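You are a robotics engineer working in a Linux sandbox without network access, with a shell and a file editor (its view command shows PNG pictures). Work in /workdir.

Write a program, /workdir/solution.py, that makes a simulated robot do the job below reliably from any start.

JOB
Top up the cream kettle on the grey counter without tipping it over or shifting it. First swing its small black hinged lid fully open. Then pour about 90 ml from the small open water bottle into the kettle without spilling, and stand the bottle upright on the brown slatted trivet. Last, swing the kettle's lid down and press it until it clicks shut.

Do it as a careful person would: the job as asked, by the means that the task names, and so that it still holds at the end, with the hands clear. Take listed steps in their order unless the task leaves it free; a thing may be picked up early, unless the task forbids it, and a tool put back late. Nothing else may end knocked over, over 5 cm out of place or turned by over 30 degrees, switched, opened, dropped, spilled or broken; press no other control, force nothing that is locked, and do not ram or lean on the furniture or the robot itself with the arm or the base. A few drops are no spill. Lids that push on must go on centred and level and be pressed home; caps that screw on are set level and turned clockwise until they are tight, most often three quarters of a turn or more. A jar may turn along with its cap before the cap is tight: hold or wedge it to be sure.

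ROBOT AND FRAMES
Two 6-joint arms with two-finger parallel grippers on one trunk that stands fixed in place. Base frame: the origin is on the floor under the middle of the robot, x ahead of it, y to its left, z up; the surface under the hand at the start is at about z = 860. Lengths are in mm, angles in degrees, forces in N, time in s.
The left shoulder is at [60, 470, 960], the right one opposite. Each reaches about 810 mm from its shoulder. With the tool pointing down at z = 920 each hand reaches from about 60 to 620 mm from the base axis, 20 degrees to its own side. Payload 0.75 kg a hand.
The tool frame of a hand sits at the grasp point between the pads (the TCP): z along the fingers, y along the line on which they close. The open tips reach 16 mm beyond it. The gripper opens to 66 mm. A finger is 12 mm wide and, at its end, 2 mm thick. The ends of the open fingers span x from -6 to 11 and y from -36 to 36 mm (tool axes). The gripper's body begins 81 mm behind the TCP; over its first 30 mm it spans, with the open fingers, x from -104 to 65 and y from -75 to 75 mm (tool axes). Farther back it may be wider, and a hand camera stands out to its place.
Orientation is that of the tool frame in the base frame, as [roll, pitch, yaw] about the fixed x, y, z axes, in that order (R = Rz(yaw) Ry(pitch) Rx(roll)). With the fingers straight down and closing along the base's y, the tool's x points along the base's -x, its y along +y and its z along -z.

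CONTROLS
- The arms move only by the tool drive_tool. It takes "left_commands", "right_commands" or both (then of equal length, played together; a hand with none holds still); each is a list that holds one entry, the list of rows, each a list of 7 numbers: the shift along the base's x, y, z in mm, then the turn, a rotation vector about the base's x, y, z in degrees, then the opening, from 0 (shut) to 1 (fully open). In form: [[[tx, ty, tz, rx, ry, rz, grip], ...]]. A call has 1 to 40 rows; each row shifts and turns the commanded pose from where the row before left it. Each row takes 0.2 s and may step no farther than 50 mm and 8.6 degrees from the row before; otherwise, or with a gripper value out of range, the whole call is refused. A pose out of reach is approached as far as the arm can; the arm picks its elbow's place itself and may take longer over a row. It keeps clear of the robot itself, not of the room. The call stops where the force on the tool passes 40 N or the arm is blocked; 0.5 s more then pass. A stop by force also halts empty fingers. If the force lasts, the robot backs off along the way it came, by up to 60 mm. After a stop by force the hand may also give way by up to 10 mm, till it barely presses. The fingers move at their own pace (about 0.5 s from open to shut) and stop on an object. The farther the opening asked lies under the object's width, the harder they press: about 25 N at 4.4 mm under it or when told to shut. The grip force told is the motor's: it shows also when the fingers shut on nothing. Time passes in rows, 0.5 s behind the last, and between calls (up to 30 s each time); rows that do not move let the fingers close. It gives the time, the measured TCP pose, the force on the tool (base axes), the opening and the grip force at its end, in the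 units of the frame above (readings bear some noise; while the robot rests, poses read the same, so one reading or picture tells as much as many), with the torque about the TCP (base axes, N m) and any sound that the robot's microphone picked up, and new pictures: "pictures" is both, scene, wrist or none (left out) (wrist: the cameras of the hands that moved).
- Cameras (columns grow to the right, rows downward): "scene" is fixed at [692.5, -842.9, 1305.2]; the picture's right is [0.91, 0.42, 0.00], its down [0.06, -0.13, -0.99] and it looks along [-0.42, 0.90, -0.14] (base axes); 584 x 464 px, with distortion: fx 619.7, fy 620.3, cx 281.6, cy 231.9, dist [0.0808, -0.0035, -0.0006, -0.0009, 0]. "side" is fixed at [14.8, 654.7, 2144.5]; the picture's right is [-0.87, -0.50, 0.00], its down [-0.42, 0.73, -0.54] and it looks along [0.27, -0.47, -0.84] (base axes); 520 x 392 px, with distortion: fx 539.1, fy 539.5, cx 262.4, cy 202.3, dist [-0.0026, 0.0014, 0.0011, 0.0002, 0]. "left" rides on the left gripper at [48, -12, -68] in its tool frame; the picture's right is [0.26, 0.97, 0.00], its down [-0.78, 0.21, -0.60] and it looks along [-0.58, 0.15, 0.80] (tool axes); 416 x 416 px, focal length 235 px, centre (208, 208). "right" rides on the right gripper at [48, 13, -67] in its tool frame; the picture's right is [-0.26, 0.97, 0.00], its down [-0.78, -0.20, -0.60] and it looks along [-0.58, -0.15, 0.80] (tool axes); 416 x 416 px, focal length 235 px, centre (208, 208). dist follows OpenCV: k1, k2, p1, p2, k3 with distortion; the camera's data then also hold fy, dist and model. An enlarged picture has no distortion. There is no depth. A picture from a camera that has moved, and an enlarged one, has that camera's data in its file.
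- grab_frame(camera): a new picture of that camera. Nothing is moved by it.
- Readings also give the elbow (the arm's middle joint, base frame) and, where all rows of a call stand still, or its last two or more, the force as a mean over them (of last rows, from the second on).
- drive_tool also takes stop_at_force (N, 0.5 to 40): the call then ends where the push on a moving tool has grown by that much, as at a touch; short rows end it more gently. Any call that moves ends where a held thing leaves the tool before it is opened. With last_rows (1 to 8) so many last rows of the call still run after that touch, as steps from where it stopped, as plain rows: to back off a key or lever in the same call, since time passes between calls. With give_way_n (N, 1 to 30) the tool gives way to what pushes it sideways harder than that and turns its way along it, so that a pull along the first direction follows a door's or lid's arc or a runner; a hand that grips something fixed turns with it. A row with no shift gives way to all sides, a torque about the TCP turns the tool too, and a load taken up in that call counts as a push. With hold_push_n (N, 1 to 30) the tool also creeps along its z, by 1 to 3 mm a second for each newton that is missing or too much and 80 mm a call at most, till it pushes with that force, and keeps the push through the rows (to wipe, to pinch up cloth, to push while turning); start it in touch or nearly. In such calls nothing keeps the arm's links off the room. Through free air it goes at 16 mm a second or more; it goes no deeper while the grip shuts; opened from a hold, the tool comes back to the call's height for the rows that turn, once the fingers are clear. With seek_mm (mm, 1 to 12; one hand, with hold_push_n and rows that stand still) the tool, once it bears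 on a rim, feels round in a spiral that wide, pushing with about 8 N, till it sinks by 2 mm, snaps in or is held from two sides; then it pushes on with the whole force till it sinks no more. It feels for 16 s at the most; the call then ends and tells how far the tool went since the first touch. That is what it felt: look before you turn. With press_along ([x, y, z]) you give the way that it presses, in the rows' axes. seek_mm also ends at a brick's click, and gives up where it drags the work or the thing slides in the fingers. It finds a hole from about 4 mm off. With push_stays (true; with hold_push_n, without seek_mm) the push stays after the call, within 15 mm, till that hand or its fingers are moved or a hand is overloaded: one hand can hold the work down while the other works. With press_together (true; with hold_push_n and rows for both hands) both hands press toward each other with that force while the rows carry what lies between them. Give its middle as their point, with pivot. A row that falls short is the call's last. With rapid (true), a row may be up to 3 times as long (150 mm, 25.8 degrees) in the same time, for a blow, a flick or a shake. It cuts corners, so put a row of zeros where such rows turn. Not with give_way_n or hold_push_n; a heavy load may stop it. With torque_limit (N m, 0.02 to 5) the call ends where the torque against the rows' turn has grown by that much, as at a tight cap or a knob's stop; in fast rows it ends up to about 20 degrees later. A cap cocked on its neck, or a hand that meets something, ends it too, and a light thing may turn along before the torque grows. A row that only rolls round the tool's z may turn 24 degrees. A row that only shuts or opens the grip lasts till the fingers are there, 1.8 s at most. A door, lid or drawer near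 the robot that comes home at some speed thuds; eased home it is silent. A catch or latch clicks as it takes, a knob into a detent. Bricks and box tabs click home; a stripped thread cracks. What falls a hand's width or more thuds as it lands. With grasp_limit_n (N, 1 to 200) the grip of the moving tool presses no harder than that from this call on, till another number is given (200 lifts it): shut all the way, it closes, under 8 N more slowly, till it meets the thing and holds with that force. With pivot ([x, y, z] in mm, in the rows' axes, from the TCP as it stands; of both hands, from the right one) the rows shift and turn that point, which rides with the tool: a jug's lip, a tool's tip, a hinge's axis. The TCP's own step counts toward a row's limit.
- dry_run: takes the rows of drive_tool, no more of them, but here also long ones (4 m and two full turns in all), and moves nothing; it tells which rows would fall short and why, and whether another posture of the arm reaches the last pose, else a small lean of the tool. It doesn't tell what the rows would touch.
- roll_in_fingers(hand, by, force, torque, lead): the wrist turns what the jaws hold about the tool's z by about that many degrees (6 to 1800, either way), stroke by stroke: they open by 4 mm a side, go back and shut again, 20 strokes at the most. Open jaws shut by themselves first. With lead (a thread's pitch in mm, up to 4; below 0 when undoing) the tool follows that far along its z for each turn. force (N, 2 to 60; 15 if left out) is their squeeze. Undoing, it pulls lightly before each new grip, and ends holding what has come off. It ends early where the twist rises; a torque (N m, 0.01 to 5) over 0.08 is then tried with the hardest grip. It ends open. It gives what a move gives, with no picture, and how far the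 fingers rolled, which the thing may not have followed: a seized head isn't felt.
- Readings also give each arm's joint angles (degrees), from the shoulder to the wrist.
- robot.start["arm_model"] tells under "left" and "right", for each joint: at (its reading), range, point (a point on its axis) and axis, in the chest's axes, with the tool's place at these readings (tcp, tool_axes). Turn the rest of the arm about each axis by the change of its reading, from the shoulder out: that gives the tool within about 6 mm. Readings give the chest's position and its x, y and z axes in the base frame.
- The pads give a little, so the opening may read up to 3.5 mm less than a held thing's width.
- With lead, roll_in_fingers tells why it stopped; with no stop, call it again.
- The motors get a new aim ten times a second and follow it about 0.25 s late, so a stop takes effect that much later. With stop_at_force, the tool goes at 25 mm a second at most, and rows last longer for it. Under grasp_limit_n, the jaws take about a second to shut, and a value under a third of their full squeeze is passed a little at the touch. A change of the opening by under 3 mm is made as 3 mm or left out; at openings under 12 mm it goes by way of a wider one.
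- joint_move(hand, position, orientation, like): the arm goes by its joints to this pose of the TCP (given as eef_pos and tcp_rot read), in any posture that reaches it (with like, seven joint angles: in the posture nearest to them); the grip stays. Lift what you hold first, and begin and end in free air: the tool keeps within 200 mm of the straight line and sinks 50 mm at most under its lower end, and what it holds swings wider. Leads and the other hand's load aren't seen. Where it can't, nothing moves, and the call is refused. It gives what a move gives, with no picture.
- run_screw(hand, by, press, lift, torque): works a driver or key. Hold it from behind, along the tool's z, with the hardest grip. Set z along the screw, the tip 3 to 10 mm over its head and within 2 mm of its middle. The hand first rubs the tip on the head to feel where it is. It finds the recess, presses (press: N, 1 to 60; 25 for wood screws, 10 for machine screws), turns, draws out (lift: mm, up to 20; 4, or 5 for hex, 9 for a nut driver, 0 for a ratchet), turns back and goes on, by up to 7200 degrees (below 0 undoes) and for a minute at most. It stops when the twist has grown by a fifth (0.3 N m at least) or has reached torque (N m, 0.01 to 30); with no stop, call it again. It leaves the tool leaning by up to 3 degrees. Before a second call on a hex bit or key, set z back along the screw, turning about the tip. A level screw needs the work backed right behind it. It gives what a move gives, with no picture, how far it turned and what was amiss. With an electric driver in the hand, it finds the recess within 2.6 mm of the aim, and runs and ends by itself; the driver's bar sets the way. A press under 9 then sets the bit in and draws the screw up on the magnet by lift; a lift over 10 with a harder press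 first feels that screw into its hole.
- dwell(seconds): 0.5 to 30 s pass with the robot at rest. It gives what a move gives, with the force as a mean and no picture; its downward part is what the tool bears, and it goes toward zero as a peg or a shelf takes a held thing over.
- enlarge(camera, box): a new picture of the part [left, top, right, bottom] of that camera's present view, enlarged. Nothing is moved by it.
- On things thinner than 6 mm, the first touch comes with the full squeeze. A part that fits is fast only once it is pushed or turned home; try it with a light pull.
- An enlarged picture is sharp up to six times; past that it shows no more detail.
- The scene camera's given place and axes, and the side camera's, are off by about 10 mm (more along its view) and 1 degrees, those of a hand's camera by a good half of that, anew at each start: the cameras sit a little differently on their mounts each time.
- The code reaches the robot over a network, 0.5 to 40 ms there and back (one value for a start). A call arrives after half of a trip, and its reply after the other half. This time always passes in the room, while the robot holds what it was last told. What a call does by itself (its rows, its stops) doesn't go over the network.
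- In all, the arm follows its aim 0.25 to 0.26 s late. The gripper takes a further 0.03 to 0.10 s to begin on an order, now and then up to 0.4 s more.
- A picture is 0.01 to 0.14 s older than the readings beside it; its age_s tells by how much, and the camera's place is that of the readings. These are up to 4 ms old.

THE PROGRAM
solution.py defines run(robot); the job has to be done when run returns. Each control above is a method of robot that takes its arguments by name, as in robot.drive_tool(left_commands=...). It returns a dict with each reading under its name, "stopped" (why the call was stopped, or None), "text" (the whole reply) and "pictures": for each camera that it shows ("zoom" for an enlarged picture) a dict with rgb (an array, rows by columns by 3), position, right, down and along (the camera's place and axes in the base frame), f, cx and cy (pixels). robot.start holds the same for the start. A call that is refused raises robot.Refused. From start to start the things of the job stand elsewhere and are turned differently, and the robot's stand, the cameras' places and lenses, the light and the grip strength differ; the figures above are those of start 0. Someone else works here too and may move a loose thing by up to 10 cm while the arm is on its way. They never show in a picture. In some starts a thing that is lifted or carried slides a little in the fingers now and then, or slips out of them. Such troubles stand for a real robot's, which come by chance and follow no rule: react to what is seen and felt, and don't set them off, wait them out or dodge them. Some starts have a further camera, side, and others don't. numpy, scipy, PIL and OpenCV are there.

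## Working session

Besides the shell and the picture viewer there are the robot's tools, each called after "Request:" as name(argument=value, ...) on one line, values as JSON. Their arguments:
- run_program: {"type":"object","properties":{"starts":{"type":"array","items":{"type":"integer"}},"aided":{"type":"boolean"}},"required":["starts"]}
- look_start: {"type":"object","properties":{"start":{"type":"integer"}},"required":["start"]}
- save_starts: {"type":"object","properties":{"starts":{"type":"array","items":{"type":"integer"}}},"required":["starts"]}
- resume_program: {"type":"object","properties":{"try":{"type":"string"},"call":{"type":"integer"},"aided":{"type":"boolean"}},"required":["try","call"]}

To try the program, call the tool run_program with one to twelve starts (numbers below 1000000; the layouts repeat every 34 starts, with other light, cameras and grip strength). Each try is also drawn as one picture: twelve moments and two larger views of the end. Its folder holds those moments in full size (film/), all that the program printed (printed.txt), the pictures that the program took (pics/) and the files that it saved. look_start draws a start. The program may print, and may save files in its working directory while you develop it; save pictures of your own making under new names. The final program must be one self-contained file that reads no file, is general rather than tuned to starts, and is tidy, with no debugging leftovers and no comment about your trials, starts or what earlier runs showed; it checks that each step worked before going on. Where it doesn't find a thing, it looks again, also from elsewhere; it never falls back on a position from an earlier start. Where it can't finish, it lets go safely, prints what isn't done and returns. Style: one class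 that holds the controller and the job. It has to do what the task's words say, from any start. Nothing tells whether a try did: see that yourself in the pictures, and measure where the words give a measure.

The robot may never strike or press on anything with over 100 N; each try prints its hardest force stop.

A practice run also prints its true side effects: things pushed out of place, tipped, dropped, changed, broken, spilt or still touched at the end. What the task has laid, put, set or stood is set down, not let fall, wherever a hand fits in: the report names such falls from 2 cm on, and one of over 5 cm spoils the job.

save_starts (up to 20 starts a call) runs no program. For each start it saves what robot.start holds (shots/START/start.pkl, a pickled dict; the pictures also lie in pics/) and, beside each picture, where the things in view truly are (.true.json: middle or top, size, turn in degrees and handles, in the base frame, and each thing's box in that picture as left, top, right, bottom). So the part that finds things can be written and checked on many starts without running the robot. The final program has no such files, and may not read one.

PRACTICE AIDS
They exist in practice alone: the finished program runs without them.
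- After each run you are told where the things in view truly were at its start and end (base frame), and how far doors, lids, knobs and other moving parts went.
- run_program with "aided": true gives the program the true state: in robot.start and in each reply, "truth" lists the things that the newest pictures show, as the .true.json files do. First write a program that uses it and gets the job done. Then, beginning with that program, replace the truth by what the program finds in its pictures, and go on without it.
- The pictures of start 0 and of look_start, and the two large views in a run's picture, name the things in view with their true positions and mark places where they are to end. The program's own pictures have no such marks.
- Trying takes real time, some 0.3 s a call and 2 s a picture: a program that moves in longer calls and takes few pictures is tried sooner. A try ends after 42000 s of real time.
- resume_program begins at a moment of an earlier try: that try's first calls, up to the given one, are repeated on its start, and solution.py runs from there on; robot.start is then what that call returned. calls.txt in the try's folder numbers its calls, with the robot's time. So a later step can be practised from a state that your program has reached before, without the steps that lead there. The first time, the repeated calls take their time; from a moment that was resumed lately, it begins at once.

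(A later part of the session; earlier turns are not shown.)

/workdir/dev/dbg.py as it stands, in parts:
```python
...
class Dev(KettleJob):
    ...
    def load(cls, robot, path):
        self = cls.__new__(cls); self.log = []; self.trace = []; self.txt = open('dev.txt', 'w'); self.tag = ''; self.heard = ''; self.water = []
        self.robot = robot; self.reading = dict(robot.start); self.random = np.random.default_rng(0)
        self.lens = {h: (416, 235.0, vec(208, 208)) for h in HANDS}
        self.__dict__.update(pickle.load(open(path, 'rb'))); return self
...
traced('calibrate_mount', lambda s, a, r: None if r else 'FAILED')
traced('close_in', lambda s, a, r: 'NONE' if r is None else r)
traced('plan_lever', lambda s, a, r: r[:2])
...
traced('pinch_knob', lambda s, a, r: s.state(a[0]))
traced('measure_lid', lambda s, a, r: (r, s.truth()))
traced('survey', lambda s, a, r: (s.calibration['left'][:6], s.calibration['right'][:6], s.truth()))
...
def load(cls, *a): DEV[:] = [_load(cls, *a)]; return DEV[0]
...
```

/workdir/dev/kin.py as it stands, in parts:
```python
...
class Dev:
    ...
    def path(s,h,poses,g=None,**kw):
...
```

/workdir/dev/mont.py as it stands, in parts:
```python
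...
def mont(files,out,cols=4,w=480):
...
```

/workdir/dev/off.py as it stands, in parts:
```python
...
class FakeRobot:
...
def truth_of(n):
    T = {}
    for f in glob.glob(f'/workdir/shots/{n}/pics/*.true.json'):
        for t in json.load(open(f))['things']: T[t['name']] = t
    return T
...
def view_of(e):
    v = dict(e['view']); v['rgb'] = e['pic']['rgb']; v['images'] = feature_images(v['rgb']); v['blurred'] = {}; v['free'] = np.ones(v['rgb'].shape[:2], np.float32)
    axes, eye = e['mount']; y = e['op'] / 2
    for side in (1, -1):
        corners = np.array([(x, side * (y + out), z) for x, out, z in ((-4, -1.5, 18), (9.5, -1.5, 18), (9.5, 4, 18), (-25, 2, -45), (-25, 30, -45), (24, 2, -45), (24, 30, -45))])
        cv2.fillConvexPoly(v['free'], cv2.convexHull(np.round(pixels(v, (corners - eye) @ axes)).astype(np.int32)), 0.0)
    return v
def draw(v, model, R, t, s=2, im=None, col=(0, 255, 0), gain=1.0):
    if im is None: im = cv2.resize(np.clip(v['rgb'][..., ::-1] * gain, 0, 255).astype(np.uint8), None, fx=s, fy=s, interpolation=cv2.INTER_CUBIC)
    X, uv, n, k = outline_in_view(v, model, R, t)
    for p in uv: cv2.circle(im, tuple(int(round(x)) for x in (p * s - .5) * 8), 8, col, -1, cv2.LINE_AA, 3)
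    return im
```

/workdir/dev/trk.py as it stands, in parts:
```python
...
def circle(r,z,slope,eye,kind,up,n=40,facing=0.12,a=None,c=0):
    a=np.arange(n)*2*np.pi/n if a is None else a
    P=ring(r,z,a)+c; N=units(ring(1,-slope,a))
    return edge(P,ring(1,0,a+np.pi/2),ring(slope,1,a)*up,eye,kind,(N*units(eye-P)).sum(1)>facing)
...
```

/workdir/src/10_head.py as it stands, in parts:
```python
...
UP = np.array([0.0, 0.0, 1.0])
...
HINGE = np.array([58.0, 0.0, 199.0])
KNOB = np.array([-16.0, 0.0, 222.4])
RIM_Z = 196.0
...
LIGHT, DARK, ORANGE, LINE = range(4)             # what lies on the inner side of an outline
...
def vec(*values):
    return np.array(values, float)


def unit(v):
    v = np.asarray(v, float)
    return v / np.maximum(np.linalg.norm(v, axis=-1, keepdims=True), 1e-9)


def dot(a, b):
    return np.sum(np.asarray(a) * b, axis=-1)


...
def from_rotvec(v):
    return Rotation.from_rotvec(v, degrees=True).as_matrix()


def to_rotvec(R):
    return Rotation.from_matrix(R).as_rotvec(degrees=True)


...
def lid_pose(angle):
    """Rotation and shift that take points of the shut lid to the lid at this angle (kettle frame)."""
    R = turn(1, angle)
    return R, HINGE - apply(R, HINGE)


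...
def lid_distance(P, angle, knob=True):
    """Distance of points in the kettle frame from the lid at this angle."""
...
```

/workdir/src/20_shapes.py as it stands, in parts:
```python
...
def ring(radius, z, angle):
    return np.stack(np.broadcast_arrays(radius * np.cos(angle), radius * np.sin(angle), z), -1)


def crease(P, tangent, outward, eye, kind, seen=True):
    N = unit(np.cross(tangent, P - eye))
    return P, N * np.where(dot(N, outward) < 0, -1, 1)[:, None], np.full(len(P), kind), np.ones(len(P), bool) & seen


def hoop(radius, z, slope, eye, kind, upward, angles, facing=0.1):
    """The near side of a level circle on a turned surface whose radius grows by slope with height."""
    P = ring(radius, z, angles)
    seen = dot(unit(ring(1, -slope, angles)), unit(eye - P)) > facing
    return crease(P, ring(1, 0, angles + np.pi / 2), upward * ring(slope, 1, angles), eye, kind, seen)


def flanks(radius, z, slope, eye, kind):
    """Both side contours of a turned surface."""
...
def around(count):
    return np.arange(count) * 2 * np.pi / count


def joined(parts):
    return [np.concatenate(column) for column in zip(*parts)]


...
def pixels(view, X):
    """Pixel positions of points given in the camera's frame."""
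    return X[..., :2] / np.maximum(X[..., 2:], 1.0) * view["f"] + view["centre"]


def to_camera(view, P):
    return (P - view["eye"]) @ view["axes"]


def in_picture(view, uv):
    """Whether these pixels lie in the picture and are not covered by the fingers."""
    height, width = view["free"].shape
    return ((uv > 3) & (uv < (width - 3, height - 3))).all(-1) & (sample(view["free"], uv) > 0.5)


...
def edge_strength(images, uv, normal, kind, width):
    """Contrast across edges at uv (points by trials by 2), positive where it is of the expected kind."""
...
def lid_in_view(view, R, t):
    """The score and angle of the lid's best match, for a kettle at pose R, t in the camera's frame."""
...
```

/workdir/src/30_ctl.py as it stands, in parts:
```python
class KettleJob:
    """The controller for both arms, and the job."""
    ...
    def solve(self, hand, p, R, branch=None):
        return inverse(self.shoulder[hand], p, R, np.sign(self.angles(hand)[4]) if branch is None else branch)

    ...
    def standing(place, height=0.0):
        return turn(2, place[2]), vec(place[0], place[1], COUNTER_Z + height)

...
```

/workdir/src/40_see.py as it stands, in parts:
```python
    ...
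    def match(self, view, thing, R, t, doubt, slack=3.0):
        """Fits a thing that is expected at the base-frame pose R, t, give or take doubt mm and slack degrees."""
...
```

```bash
cd /workdir; cat > /tmp/q2.py <<'E'
exec(open('/workdir/dev/off.py').read()); sys.path.insert(0,'/workdir/dev'); from mont import mont
C=[]
for f in sorted(glob.glob('/workdir/runs/*/log.pkl')):
    try: L=pickle.load(open(f,'rb'))
    except Exception: continue
    for i,e in enumerate(L):
        if not isinstance(e,dict) or e.get('kettle') is None or 'view' not in e or 'eye' not in e['view']: continue
        v=e['view']; R,t=KettleJob.standing(e['kettle']); eye=(v['eye']-t)@R; X=to_camera(v,R@vec(-40,0,205)+t); uv=pixels(v,X); n=len(e['pic']['rgb'])
        if X[2]>0 and (uv>40).all() and (uv<n-40).all():
            lid=(e['T'].get('kettle lid') or {}).get('now',-9)
            C.append((v['f']/X[2],f.split('/')[3],i,eye.round(),lid))
for name,sel in (('ajar',lambda c:1<c[4]<5),('open',lambda c:c[4]>70)):
    print(name)
    for c in sorted([c for c in C if sel(c)],key=lambda c:-c[0])[:22]: print('  %.1f'%c[0],*c[1:])
E
python3 /tmp/q2.py; cat dev/mont.py
```

```text
ajar
  2.9 016_start0 9 [-46. -22. 287.] 2.6
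  2.9 016_start0 11 [-45. -14. 290.] 2.8
  2.8 016_start0 10 [-45. -21. 290.] 4.0
  2.5 015_start22 11 [ 36. -54. 244.] 3.4
  2.4 011_start13 7 [-46.  17. 310.] 3.1
  2.3 011_start3 15 [-18.  11. 310.] 2.8
  2.3 011_start3 16 [-18.  11. 310.] 2.8
  2.3 011_start13 8 [-46.  17. 314.] 2.8
  2.3 015_start90 11 [ 39. -65. 243.] 2.8
  2.1 013_start3 10 [ 68.  10. 245.] 2.8
  2.1 013_start3 9 [ 69.  10. 240.] 2.5
  2.1 013_start13 12 [ 70.  14. 248.] 2.8
  2.1 013_start13 11 [ 71.  14. 243.] 4.5
  2.0 014_start3 9 [ 73. -11. 240.] 3.1
  1.9 014_start3 11 [ 81. -12. 254.] 2.8
  1.8 022_start34 27 [-40.  91. 299.] 2.8
  1.8 014_start3 13 [ 97. -10. 267.] 2.8
  1.7 022_start36 22 [ -5.  54. 339.] 2.8
  1.6 022_start34 22 [ 42.  77. 296.] 2.8
  1.6 017_start90 22 [ 42.  -3. 335.] 2.9
  1.5 014_start3 15 [121. -11. 275.] 2.8
  1.5 017_start0 22 [ 49.  78. 302.] 2.9
open
  2.3 020_start90 19 [  74. -176.  391.] 81.9
  2.1 021_start90 2 [  69. -169.  409.] 81.9
  1.4 020_start90 9 [345.  88. 358.] 81.9
  1.4 020_start90 6 [345.  88. 359.] 81.9
  1.4 020_start90 7 [345.  88. 358.] 81.9
  1.4 020_start90 5 [345.  87. 359.] 81.9
  1.4 020_start90 15 [345.  89. 357.] 81.9
  1.4 020_start90 14 [345.  89. 357.] 81.9
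  1.4 020_start90 16 [345.  89. 357.] 81.9
  1.4 020_start90 17 [345.  89. 357.] 81.9
  1.4 020_start90 13 [345.  88. 358.] 81.9
  1.4 020_start90 12 [345.  88. 358.] 81.9
  1.4 020_start90 10 [345.  88. 358.] 81.9
  1.4 020_start90 11 [345.  88. 358.] 81.9
  1.4 020_start90 8 [345.  88. 358.] 81.9
  1.4 020_start90 4 [345.  87. 359.] 81.9
  1.4 020_start90 2 [346.  87. 359.] 81.9
  1.4 020_start90 3 [346.  87. 360.] 81.9
  1.4 020_start90 1 [346.  86. 359.] 81.9
  1.4 020_start90 0 [346.  86. 359.] 81.9
  1.3 014_start3 18 [151. -12. 270.] 75.7
  1.3 014_start3 19 [154. -11. 271.] 75.8
import sys,cv2,numpy as np
def mont(files,out,cols=4,w=480):
    ims=[]
    for f in files:
        im=cv2.imread(f) if isinstance(f,str) else f
        if im is None: im=np.zeros((100,100,3),np.uint8)
        h=int(im.shape[0]*w/im.shape[1]); im=cv2.resize(im,(w,h),interpolation=cv2.INTER_AREA if w<im.shape[1] else cv2.INTER_CUBIC)
        if isinstance(f,str): cv2.putText(im,f[-34:],(3,12),0,0.4,(0,255,255),1)
        ims.append(im)
    H=max(i.shape[0] for i in ims)
    ims=[np.pad(i,((0,H-i.shape[0]),(0,0),(0,0))) for i in ims]
    while len(ims)%cols: ims.append(np.zeros_like(ims[0]))
    cv2.imwrite(out,np.vstack([np.hstack(ims[i:i+cols]) for i in range(0,len(ims),cols)]))
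if __name__=='__main__':
    mont(sys.argv[4:],sys.argv[1],int(sys.argv[2]),int(sys.argv[3]))
```

```bash
cd /workdir; cat > /tmp/q3.py <<'E'
exec(open('/workdir/dev/off.py').read()); sys.path.insert(0,'/workdir/dev'); from mont import mont
ims=[]
for run,i in (('016_start0',11),('011_start13',8),('020_start90',19),('021_start90',2),('022_start34',27),('022_start34',24)):
    e=pickle.load(open(f'/workdir/runs/{run}/log.pkl','rb'))[i]
    im=np.clip(255*(e['pic']['rgb'][...,::-1]/255.)**0.6,0,255).astype(np.uint8).copy(); ims.append(im)
mont(ims,'/tmp/m.png',3,450)
E
python3 /tmp/q3.py
```

```text
(no output)
```

View /tmp/m.png

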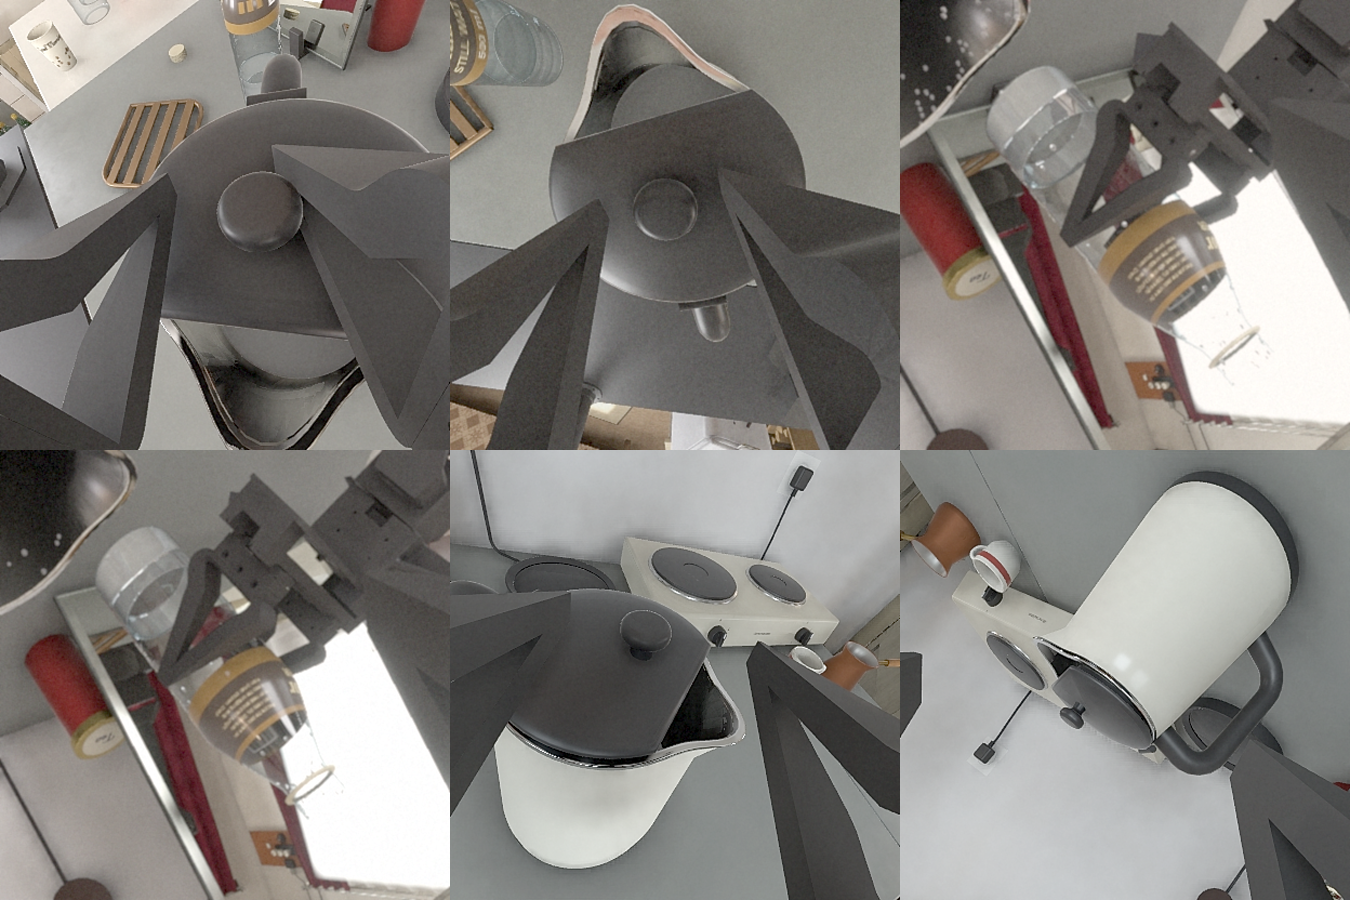

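```bash
cd /workdir; cat > /tmp/q4.py <<'E'
exec(open('/workdir/dev/off.py').read()); sys.path.insert(0,'/workdir/dev'); from mont import mont
d=KettleJob(FakeRobot(0)); d.lid=None; ims=[]; data=[]
for f in sorted(glob.glob('/workdir/runs/*/log.pkl')):
    try: L=pickle.load(open(f,'rb'))
    except Exception: continue
    for i,e in enumerate(L):
        if not isinstance(e,dict) or e.get('tag')!='measure_lid' or 'view' not in e: continue
        v=view_of(e); R,t=d.standing(e['kettle']); fit=d.match(v,'kettle',R,t,25)
        lid=(e['T'].get('kettle lid') or {}).get('now',-9)
        if not fit: print(f,'nofit'); continue
        eye=-fit['R'].T@fit['t']
        print(f.split('/')[3],i,'true',lid,'est',np.round(lid_in_view(v,fit['R'],fit['t']),2),'eye',eye.round(),'f %.0f'%v['f'])
        if lid<10:
            im=draw(v,partial(kettle_outline,lid=lid),fit['R'],fit['t'],3,gain=1.5); c=(pixels(v,fit['R']@vec(0,0,200)+fit['t'])*3).astype(int)
            im=np.pad(im,((200,200),(200,200),(0,0)))[c[1]:c[1]+400,c[0]:c[0]+400].copy(); cv2.putText(im,'%s %.1f'%(f.split('/')[3],lid),(5,20),0,.6,(0,255,255),1); ims.append(im)
mont(ims[-8:],'/tmp/m.png',4,360)
E
python3 /tmp/q4.py
```

```text
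017_start0 20 true 2.9 est [0.91 4.5 ] eye [-166.  178.  273.] f 235
017_start0 23 true 81.7 est [ 0.79 84.  ] eye [-105.  294.  291.] f 327
017_start0 24 true 81.7 est [ 0.92 86.  ] eye [ 20. 305. 298.] f 326
017_start0 27 true -0.0 est [ 0.32 -1.5 ] eye [-36. 243. 268.] f 235
017_start90 20 true 2.9 est [0.27 3.25] eye [   5. -242.  275.] f 235
017_start90 23 true 81.9 est [ 0.59 86.  ] eye [ -10. -249.  251.] f 235
017_start90 26 true -0.0 est [ 0.4 -0.5] eye [  -6. -247.  266.] f 235
022_start34 20 true 2.8 est [0.69 3.25] eye [-172.  181.  264.] f 235
022_start34 23 true 2.8 est [0.26 2.5 ] eye [-101.  297.  290.] f 323
022_start34 24 true 2.8 est [0.23 1.25] eye [-50. 397. 317.] f 413
022_start34 25 true 2.8 est [0.34 2.5 ] eye [124. 384. 314.] f 415
022_start34 28 true 82.0 est [ 0.92 86.  ] eye [ 18. 307. 299.] f 325
022_start34 50 true -0.0 est [ 0.35 -1.5 ] eye [-39. 313. 291.] f 324
022_start36 20 true 2.8 est [0.31 3.25] eye [-84. 394. 312.] f 415
022_start36 23 true 82.0 est [ 0.48 86.  ] eye [-298.  273.  312.] f 417
```

View /tmp/m.png

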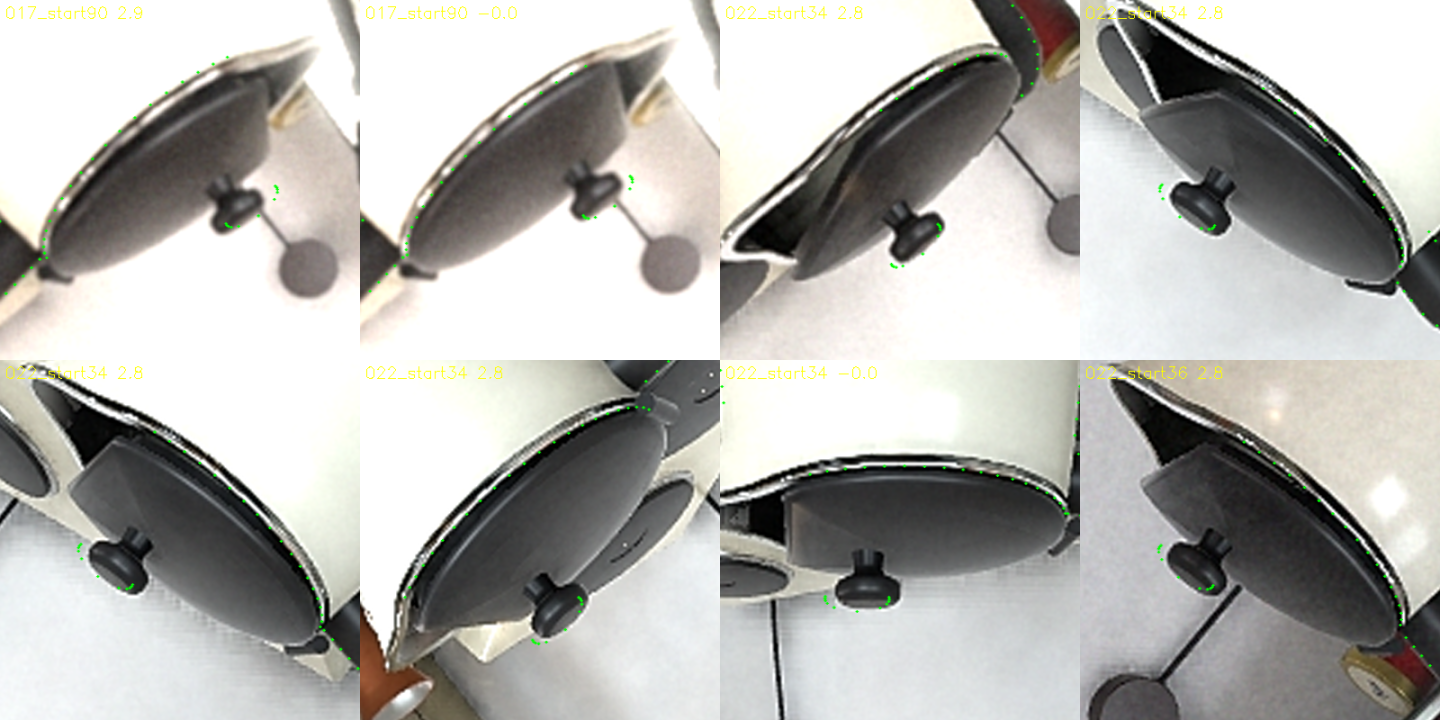

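```bash
cd /workdir; python3 - <<'E'
exec(open('/workdir/dev/off.py').read())
for n in (0,13,22):
    T=truth_of(n); print(T['kettle lid']); print(T['kettle'])
E
cat dev/f4.py | head -50
```

```text
{'name': 'kettle lid', 'centre': [423.0, -88.0, 1059.0], 'handles': [[412.0, -100.0, 1082.0]], 'moves': 'turns', 'axis': [-0.72, 0.69, 0.0], 'pivot': [463.0, -47.0, 1059.0], 'now': -0.0, 'shut_open': [0.0, 82.0]}
{'name': 'kettle', 'centre': [443.0, -68.0, 958.0], 'size': [219.0, 156.0, 196.0], 'yaw': 46.0, 'tilt': 0, 'foot_top_z': [860.0, 1056.0], 'handles': [[507.0, -1.0, 973.0]]}
{'name': 'kettle lid', 'centre': [395.0, -136.0, 1059.0], 'handles': [[410.0, -129.0, 1082.0]], 'moves': 'turns', 'axis': [0.4, -0.91, 0.0], 'pivot': [342.0, -159.0, 1059.0], 'now': -0.0, 'shut_open': [0.0, 82.0]}
{'name': 'kettle', 'centre': [369.0, -147.0, 958.0], 'size': [219.0, 156.0, 196.0], 'yaw': -156.0, 'tilt': 0, 'foot_top_z': [860.0, 1056.0], 'handles': [[284.0, -184.0, 973.0]]}
{'name': 'kettle lid', 'centre': [435.0, -45.0, 1059.0], 'handles': [[434.0, -29.0, 1082.0]], 'moves': 'turns', 'axis': [1.0, 0.02, 0.0], 'pivot': [435.0, -103.0, 1059.0], 'now': -0.0, 'shut_open': [0.0, 82.0]}
{'name': 'kettle', 'centre': [435.0, -73.0, 958.0], 'size': [219.0, 156.0, 196.0], 'yaw': -89.0, 'tilt': 0, 'foot_top_z': [860.0, 1056.0], 'handles': [[437.0, -167.0, 973.0]]}
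from trk import *
from mont import mont
import functools
G=[]
for s in range(38):
    st=pickle.load(open(f'../shots/{s}/start.pkl','rb'))
    for h in SH: G.append(dict(h=h,pics=[(st['pictures'][h],33.)],st=st,pic=st['pictures'][h]))
L=pickle.load(open('../runs/006_start1/log.pkl','rb'))
for h in SH:
    ls=[l for l in L if l['cam']==h and l['tag']=='f' and l['state'][h+'_opening']>30]; G.append(dict(h=h,pics=[(l['pic'],l['state'][h+'_opening']/2) for l in ls],st=ls[0]['state'],pic=ls[0]['pic']))
M={h:[] for h in SH}
for g in G:
    h=g['h']; R=rpy2R(g['st'][h+'_tcp_rot']); M[h].append(np.r_[(R.T@camR(g['pic'])).T.ravel(),R.T@(g['pic']['position']-g['st'][h+'_eef_pos'])])
for h in SH: print(h,np.mean(M[h],0).round(4),np.std(M[h],0).round(3))
NOM={h:(ortho(np.mean(M[h],0)[:9].reshape(3,3).T),np.mean(M[h],0)[9:]) for h in SH}
keys=list(FP); P0=A([FP[k] for k in keys]); sg=A([2,.1,.05,2,.1,1,.1,1.])
for g in G: g['F']=[feats(p['rgb']) for p,o in g['pics']]
def res(g,x,ms):
    Rc,pc=NOM[g['h']]; Rc=Rv(x[:3])@Rc; pc=pc+x[3:]; e=[]
    for (pic,o),r in zip(g['pics'],ms):
        X=(fingers(pc,FP,o)[0][r['idx']]-pc)@Rc; e.append(((X[:,:2]/X[:,2:]*pic['f']+[pic['cx'],pic['cy']]-r['tgt'])*r['nrm']).sum(1))
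    return np.concatenate(e)
W0=np.diag([1/.4**2]*3+[1/4.**2]*3)
for it in range(10):
    S=np.diag(1/sg**2); b=-S@(A([FP[k] for k in keys])-P0); keep=[]; k=[6,4,3,2,1.5,1,.7,.5,.5,.5][it]; E=[]
    for g in G:
        Rc,pc=NOM[g['h']]
        if it in(0,3,5):
            sc,R,t=mount_search(g['pics'][0][0],g['F'][0],fingers,Rc.T,-Rc.T@pc); g['x']=np.r_[0,0,0,-Rc@t-pc]; g['sc']=sc
        x=g['x']; Rc=Rv(x[:3])@Rc; pc=pc+x[3:]
        ms=[track(p,None,F,functools.partial(fingers,o=o),Rc.T,-Rc.T@pc,ranges=(max(3,k*3),)) for (p,o),F in zip(g['pics'],g['F'])]
        e=res(g,x,ms); w=np.concatenate([r['w'] for r in ms])/(1+(e/k)**2)**2/k**2/2; E.append(e); g['q']=(np.abs(e)<1).mean()
        Jc=np.stack([(res(g,x+d,ms)-e)/.001 for d in np.eye(6)*.001],1); Js=[]
        for kk in keys: FP[kk]+=.001; Js.append((res(g,x,ms)-e)/.001); FP[kk]-=.001
        Js=np.stack(Js,1); Hi=np.linalg.inv(Jc.T@(Jc*w[:,None])+W0); B=Jc.T@(Js*w[:,None]); gc=-Jc.T@(w*e)-W0@x
        S+=Js.T@(Js*w[:,None])-B.T@Hi@B; b+=-Js.T@(w*e)-B.T@Hi@gc; keep.append((Hi,B,gc))
    dx=np.linalg.solve(S,b)
    for kk,x in zip(keys,dx): FP[kk]+=x
    for g,(Hi,B,gc) in zip(G,keep): g['x']=g['x']+Hi@(gc-B@dx)
    print(it,np.median(np.abs(np.concatenate(E))).round(2),{k:round(float(x),3) for k,x in FP.items()})
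print(np.round([g['q'] for g in G],1))
for h in SH: X=A([g['x'] for g in G if g['h']==h and g['q']>.6]); print(h,len(X),X.mean(0).round(2),X.std(0).round(2),np.abs(X).max(0).round(1))
```

```bash
cd /workdir; cat > /tmp/q5.py <<'E'
exec(open('/workdir/dev/off.py').read()); sys.path.insert(0,'/workdir/dev'); from mont import mont
d=KettleJob(FakeRobot(0)); d.lid=None; ims=[]
for run,i in (('022_start34',50),('022_start34',25),('022_start36',20)):
    e=pickle.load(open(f'/workdir/runs/{run}/log.pkl','rb'))[i]
    v=view_of(e); R,t=d.standing(e['kettle']); fit=d.match(v,'kettle',R,t,25); lid=e['T']['kettle lid']['now']
    print(np.round(to_rotvec(v['axes']@fit['R']@R.T),2))
    im=draw(v,partial(kettle_outline,lid=lid),fit['R'],fit['t'],2,gain=1.2)
    for P in (KNOB,vec(0,0,209),HINGE,vec(-44.5,38,201),vec(-44.5,-38,201)):
        L=lid_pose(lid); cv2.circle(im,tuple((pixels(v,fit['R']@(L[0]@P+L[1])+fit['t'])*2).astype(int).tolist()),3,(0,0,255),-1)
    c=(pixels(v,fit['R']@vec(20,0,115)+fit['t'])*2).astype(int)
    ims.append(np.pad(im,((300,300),(300,300),(0,0)))[c[1]:c[1]+600,c[0]:c[0]+600].copy())
mont(ims,'/tmp/m.png',3,560)
E
python3 /tmp/q5.py
```

```text
[0.39 0.09 0.57]
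[0.74 0.4  0.96]
[-0.48  0.92 -1.29]
```

View /tmp/m.png

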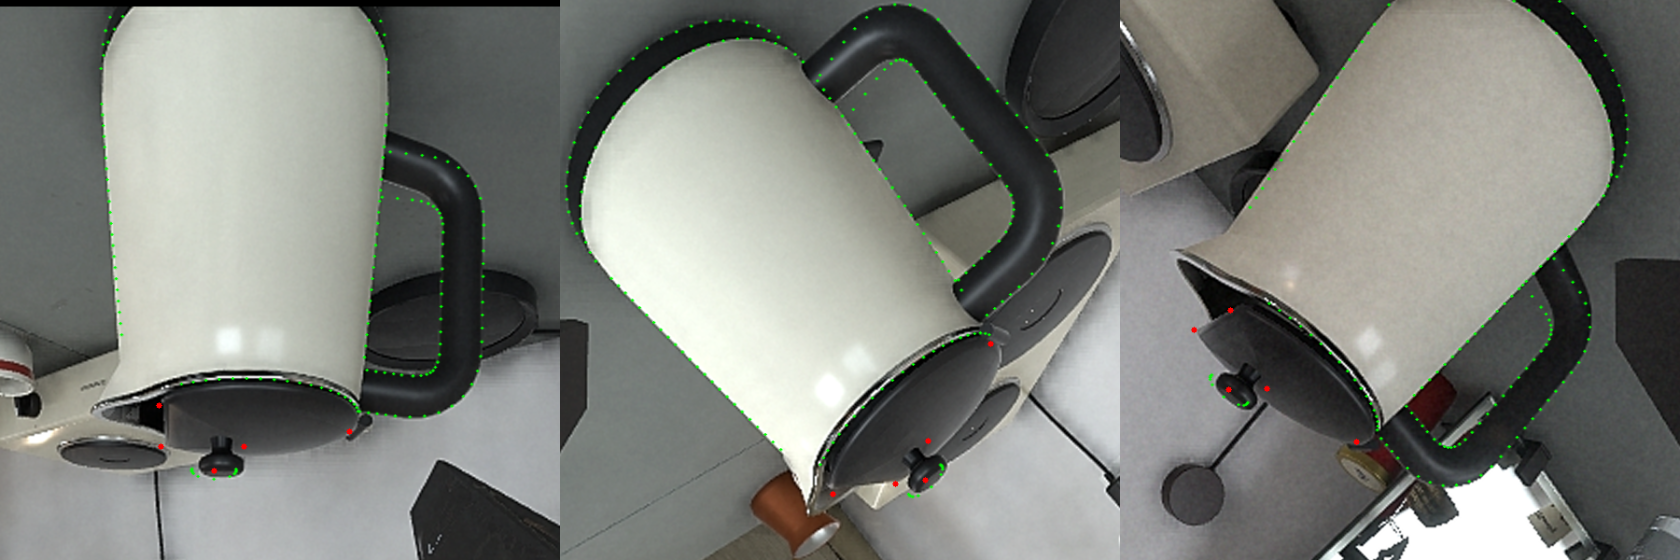

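```bash
cd /workdir; cat > dev/f5.py <<'E'
exec(open('/workdir/dev/off.py').read()); sys.path.insert(0,'/workdir/dev'); from mont import mont
M=dict(r0=79.,dr=19.2,bul=4.,zb=14.6,rb=78.3,z0=.6,rr=59.8,zr=194.3,ax=66.,az=175.8,bx=121.6,bz=180.9,cx=129.2,cz=47.9,dz=44.,k1=35.7,k2=28.6,tube=11.1,tubey=11.1,g=-101.7,gw=12.4,gt=142.2,gb=21.6,
 lr=56.5,lz=199.3,lt=2.0,lx=0.,chx=-44.5,chz=200.,kr=7.7,kt=4.,kx=-16.,kz=222.4,shear=0.)
SG={k:4. for k in M}; SG.update(k1=10,k2=10,dz=10,cz=10,ax=.01,kx=.5,kz=.4,z0=.4,lx=float(os.environ.get('LX',.01)),shear=float(os.environ.get('SH',.01)),tubey=.01,lt=1,r0=.5,rb=.5)
def kettle_radius(z):
    s=(z-14.6)/179.7; return M['r0']-M['dr']*s+M['bul']*s*(1-s)
def handle_curve():
    def corner(a,b,c,count):
        s=np.linspace(0,1,count,endpoint=False)[:,None]; return (1-s)**2*a+2*s*(1-s)*b+s**2*c
    a,b,c,d=vec(M['ax'],0,M['az']),vec(M['bx'],0,M['bz']),vec(M['cx'],0,M['cz']),vec(82,0,M['dz'])
    b0,b1,c0,c1=b-M['k1']*unit(b-a),b+M['k1']*unit(c-b),c-M['k2']*unit(c-b),c+M['k2']*unit(d-c)
    return np.vstack([np.linspace(a,b0,4,endpoint=False),corner(b0,b,b1,9),np.linspace(b1,c0,9,endpoint=False),corner(c0,c,c1,8),np.linspace(c1,d,3)])
def tube(centre,radius,thickness,angles,eye,kind):
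    C=centre+ring(radius,0,angles); across=np.cross(ring(1,0,angles+np.pi/2),unit(C-eye))
    N=unit(across)*np.where(dot(across,ring(1,0,angles))<0,-1,1)[:,None]
    return C+thickness*N,N,np.full(len(C),kind),np.linalg.norm(across,axis=1)>0.2
def knob_outline(eye):
    P,N,kind,seen=tube(vec(M['kx'],0,M['kz']),M['kr'],M['kt'],around(20),eye,DARK)
    behind=P+(P-eye)*((P[:,2]-201)/np.maximum(eye[2]-P[:,2],1))[:,None]
    return P,N,kind,(np.hypot(behind[:,0],behind[:,1])>64)&(N[:,2]>-0.6)
def lid_outline(eye,angle):
    R,t=lid_pose(angle); eye=R.T@(eye-t)
    angles=np.radians(np.linspace(-137,137,70 if np.linalg.norm(eye-KNOB)<200 else 46))
    P,N,kind,seen=tube(vec(M['lx'],0,M['lz']),M['lr'],M['lt'],angles,eye,DARK); view=unit(eye-P)
    seen&=(np.abs(view[:,2])>0.24)&((dot(view,ring(1,0,angles))<0.25*view[:,2])|((angle>20)&(P[:,0]<35)))
    parts=[(P,N,kind,seen&(P[:,0]<55))]
    P=np.linspace((M['chx'],-32,M['chz']),(M['chx'],32,M['chz']),10)
    parts.append(crease(P,vec(0,1,0),vec(-1,0,0),eye,DARK,np.abs(unit(eye-P)[:,2])>0.5))
    k=knob_outline(eye); P,N,kind,seen=joined(parts+[(*k[:3],k[3]&(unit(eye-KNOB)[2]>-0.2))])
    return P@R.T+t,N@R.T,kind,seen
def kettle_fittings(eye):
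    C=handle_curve(); across=np.cross(unit(np.gradient(C,axis=0)),unit(C-eye))
    parts=[(C+M['tube']*N,N,np.full(len(C),DARK),np.linalg.norm(across,axis=1)>0.5) for N in (unit(across),-unit(across))]
    z,gauge=np.linspace(28,136,12),math.radians(M['g'])
    for side,end in ((1,M['gt']),(-1,M['gb'])):
        angles=gauge+side*M['gw']/kettle_radius(z); P=ring(kettle_radius(z),z,angles)
        parts.append(crease(P,np.gradient(P,axis=0),side*ring(1,0,angles+np.pi/2),eye,DARK,dot(unit(ring(1,0.1,angles)),unit(eye-P))>0.3))
        parts.append(hoop(kettle_radius(end),end,-0.1,eye,DARK,side,gauge+vec(-8,0,8)/kettle_radius(end),0.3))
    return parts
def kparts(eye,lid):
    z=np.linspace(24,164,24)
    parts=[flanks(kettle_radius(z),z,kettle_radius(z+0.5)-kettle_radius(z-0.5),eye,LIGHT),hoop(M['r0'],M['zb'],-0.08,eye,LIGHT,-1,around(60),0.05),hoop(M['rb'],M['z0'],0.0,eye,DARK,-1,around(60),0.05),
       hoop(M['rr'],M['zr'],-0.1,eye,LIGHT,1,np.radians(np.linspace(-125,125,44)),0.05)]
    parts=[(P+M['shear']*P[:,2:]/200*vec(1,0,0),*r) for P,*r in parts]
    return parts+kettle_fittings(eye)+[lid_outline(eye,lid)]
def model(eye,lid):
    P,N,kind,seen=joined(kparts(eye,lid))
    sight=P[:,None]+unit(eye-P)[:,None]*np.linspace(8,260,22)[:,None]
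    inside=(np.abs(sight[...,2]-100)<100)&(np.hypot(sight[...,0],sight[...,1])<76.5-0.1*sight[...,2])
    inside|=(np.linalg.norm(sight-(-58,0,178),axis=-1)<24)&(P[:,2:]<170)
    inside|=(lid_distance(sight,lid,knob=False)<1)&(P[:,2:]<RIM_Z)
    return P,N,kind,seen&~inside.any(1)
d=KettleJob(FakeRobot(0)); V=[]
for f in sorted(glob.glob('/workdir/runs/*/log.pkl')):
    try: L=pickle.load(open(f,'rb'))
    except Exception: continue
    K=[e['kettle'] for e in L if isinstance(e,dict) and e.get('kettle') is not None and 'mount' in e]
    for i,e in enumerate(L):
        if not (isinstance(e,dict) and 'mount' in e and 'view' in e and K and e['T'].get('kettle lid')) or e.get('held'): continue
        if e.get('tag') not in ('survey','measure_lid','close_in','') : continue
        lid=e['T']['kettle lid']['now']; d.lid=lid; v=view_of(e); R,t=d.standing(e['kettle'] if e['kettle'] is not None else K[0])
        try: fit=d.match(v,'kettle',R,t,15 if e['kettle'] is not None else 50)
        except Exception as x: continue
        if fit and fit['quality']>.6 and fit['support']>45: V.append(dict(v=v,R=fit['R'],t=fit['t'],R0=v['axes'].T@R,lid=lid,name=f.split('/')[3]+':%d'%i,tag=e['tag']))
print(len(V),'views')
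keys=list(M); P0=np.array([M[k] for k in keys]); sg=np.array([SG[k] for k in keys])
for it,(reach,scale) in enumerate(((7,2.5),(6,2),(5,1.5),(4,1.2),(3,1),(3,.8),(3,.7),(2.5,.6),(2.5,.6))):
    S=np.diag(sg**-2); b=-S@(np.array([M[k] for k in keys])-P0); keep=[]; E=[]
    for w in V:
        v,R,t=w['v'],w['R'],w['t']; eye=-R.T@t; P,N,kind,seen=model(eye,w['lid']); X=P@R.T+t; uv=pixels(v,X); seen=seen&(X[:,2]>15)&in_picture(v,uv)
        X,uv,n,kind=X[seen],uv[seen],unit((N@R.T)[seen,:2]),kind[seen]
        off=np.arange(-reach-.5,reach+.6,.5); st=edge_strength(v['images'],uv[:,None]+off[:,None]*n[:,None],n,kind,1.); inner=st[:,1:-1]
        pk=(inner>=st[:,:-2])&(inner>st[:,2:])&(inner>3); best=(pk*np.sqrt(np.abs(inner))*np.exp(-.5*(off[1:-1]/reach)**2)).argmax(1)+1; rows=np.arange(len(X))
        a,p,c=(st[rows,best+k] for k in(-1,0,1)); tr=pk.any(1)*np.clip(p/15,0,1); gap=off[best]+np.clip(.25*(a-c)/np.minimum(a-2*p+c,-1e-6),-1,1)
        pull=v['f']/X[:,2:]*np.c_[n,-dot(n,X[:,:2]/X[:,2:])]; cen=R@(160*UP)+t; Jc=np.c_[np.cross(X-cen,pull),pull]; Js=[]
        for k in keys:
            M[k]+=.01; Q=np.concatenate([q[0] for q in kparts(eye,w['lid'])])[seen]; M[k]-=.01; Js.append(np.clip(dot(pull,(Q-P[seen])@R.T)/.01,-20,20))
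        Js=np.stack(Js,1); W=tr/(1+(gap/scale)**2)**2/(2*scale)**2; W0=np.diag(np.repeat([math.radians(2),30],3)**-2.); dr=np.r_[np.radians(to_rotvec(R@w['R0'].T)),0,0,0]
        Hi=np.linalg.inv(Jc.T@(Jc*W[:,None])+W0); B=Jc.T@(Js*W[:,None]); g=Jc.T@(W*gap)-W0@dr
        S+=Js.T@(Js*W[:,None])-B.T@Hi@B; b+=Js.T@(W*gap)-B.T@Hi@g; keep.append((Hi,B,g,cen)); E.append(np.where(tr>.3,np.abs(gap),9))
    dx=np.linalg.solve(S,b)
    for k,x in zip(keys,dx): M[k]+=x
    for w,(Hi,B,g,cen) in zip(V,keep): s=Hi@(g-B@dx); w['R']=from_rotvec(np.degrees(s[:3]))@w['R']; w['t']=cen+s[3:]-w['R']@(160*UP)
    print(it,(np.concatenate(E)<1).mean().round(3),end='; ')
print({k:round(float(x),1) for k,x in M.items()}); ims=[]
for w in [w for w in V if w['name'] in ('022_start34:50','022_start34:25','022_start36:20')]:
    v=w['v']; im=draw(v,partial(model,lid=w['lid']),w['R'],w['t'],2,gain=1.2); c=(pixels(v,w['R']@vec(20,0,115)+w['t'])*2).astype(int)
    ims.append(np.pad(im,((300,300),(300,300),(0,0)))[c[1]:c[1]+600,c[0]:c[0]+600].copy())
mont(ims,'/tmp/m.png',3,500)
E
LX=3 SH=5 python3 dev/f5.py; python3 dev/f5.py
```

```text
225 views
0 0.735; 1 0.777; 2 0.796; 3 0.807; 4 0.816; 5 0.819; 6 0.819; 7 0.821; 8 0.819; {'r0': 79.6, 'dr': 20.1, 'bul': 3.7, 'zb': 13.8, 'rb': 79.3, 'z0': 0.3, 'rr': 59.5, 'zr': 194.0, 'ax': 66.0, 'az': 176.2, 'bx': 120.4, 'bz': 181.0, 'cx': 128.8, 'cz': 46.4, 'dz': 34.5, 'k1': 35.2, 'k2': 29.3, 'tube': 10.9, 'tubey': 11.1, 'g': -102.6, 'gw': 12.2, 'gt': 142.2, 'gb': 31.3, 'lr': 57.2, 'lz': 197.7, 'lt': 1.6, 'lx': -1.3, 'chx': -44.0, 'chz': 198.9, 'kr': 9.9, 'kt': 1.4, 'kx': -15.3, 'kz': 222.3, 'shear': -1.0}
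225 views
0 0.735; 1 0.776; 2 0.794; 3 0.805; 4 0.813; 5 0.815; 6 0.813; 7 0.814; 8 0.812; {'r0': 79.5, 'dr': 20.2, 'bul': 3.8, 'zb': 13.8, 'rb': 79.2, 'z0': 0.3, 'rr': 59.4, 'zr': 193.6, 'ax': 66.0, 'az': 175.7, 'bx': 120.9, 'bz': 180.4, 'cx': 128.7, 'cz': 46.0, 'dz': 34.3, 'k1': 35.2, 'k2': 29.2, 'tube': 10.9, 'tubey': 11.1, 'g': -102.3, 'gw': 12.2, 'gt': 141.8, 'gb': 31.3, 'lr': 57.2, 'lz': 197.7, 'lt': 1.4, 'lx': -0.0, 'chx': -42.9, 'chz': 198.7, 'kr': 10.0, 'kt': 1.0, 'kx': -15.1, 'kz': 222.3, 'shear': -0.0}
```

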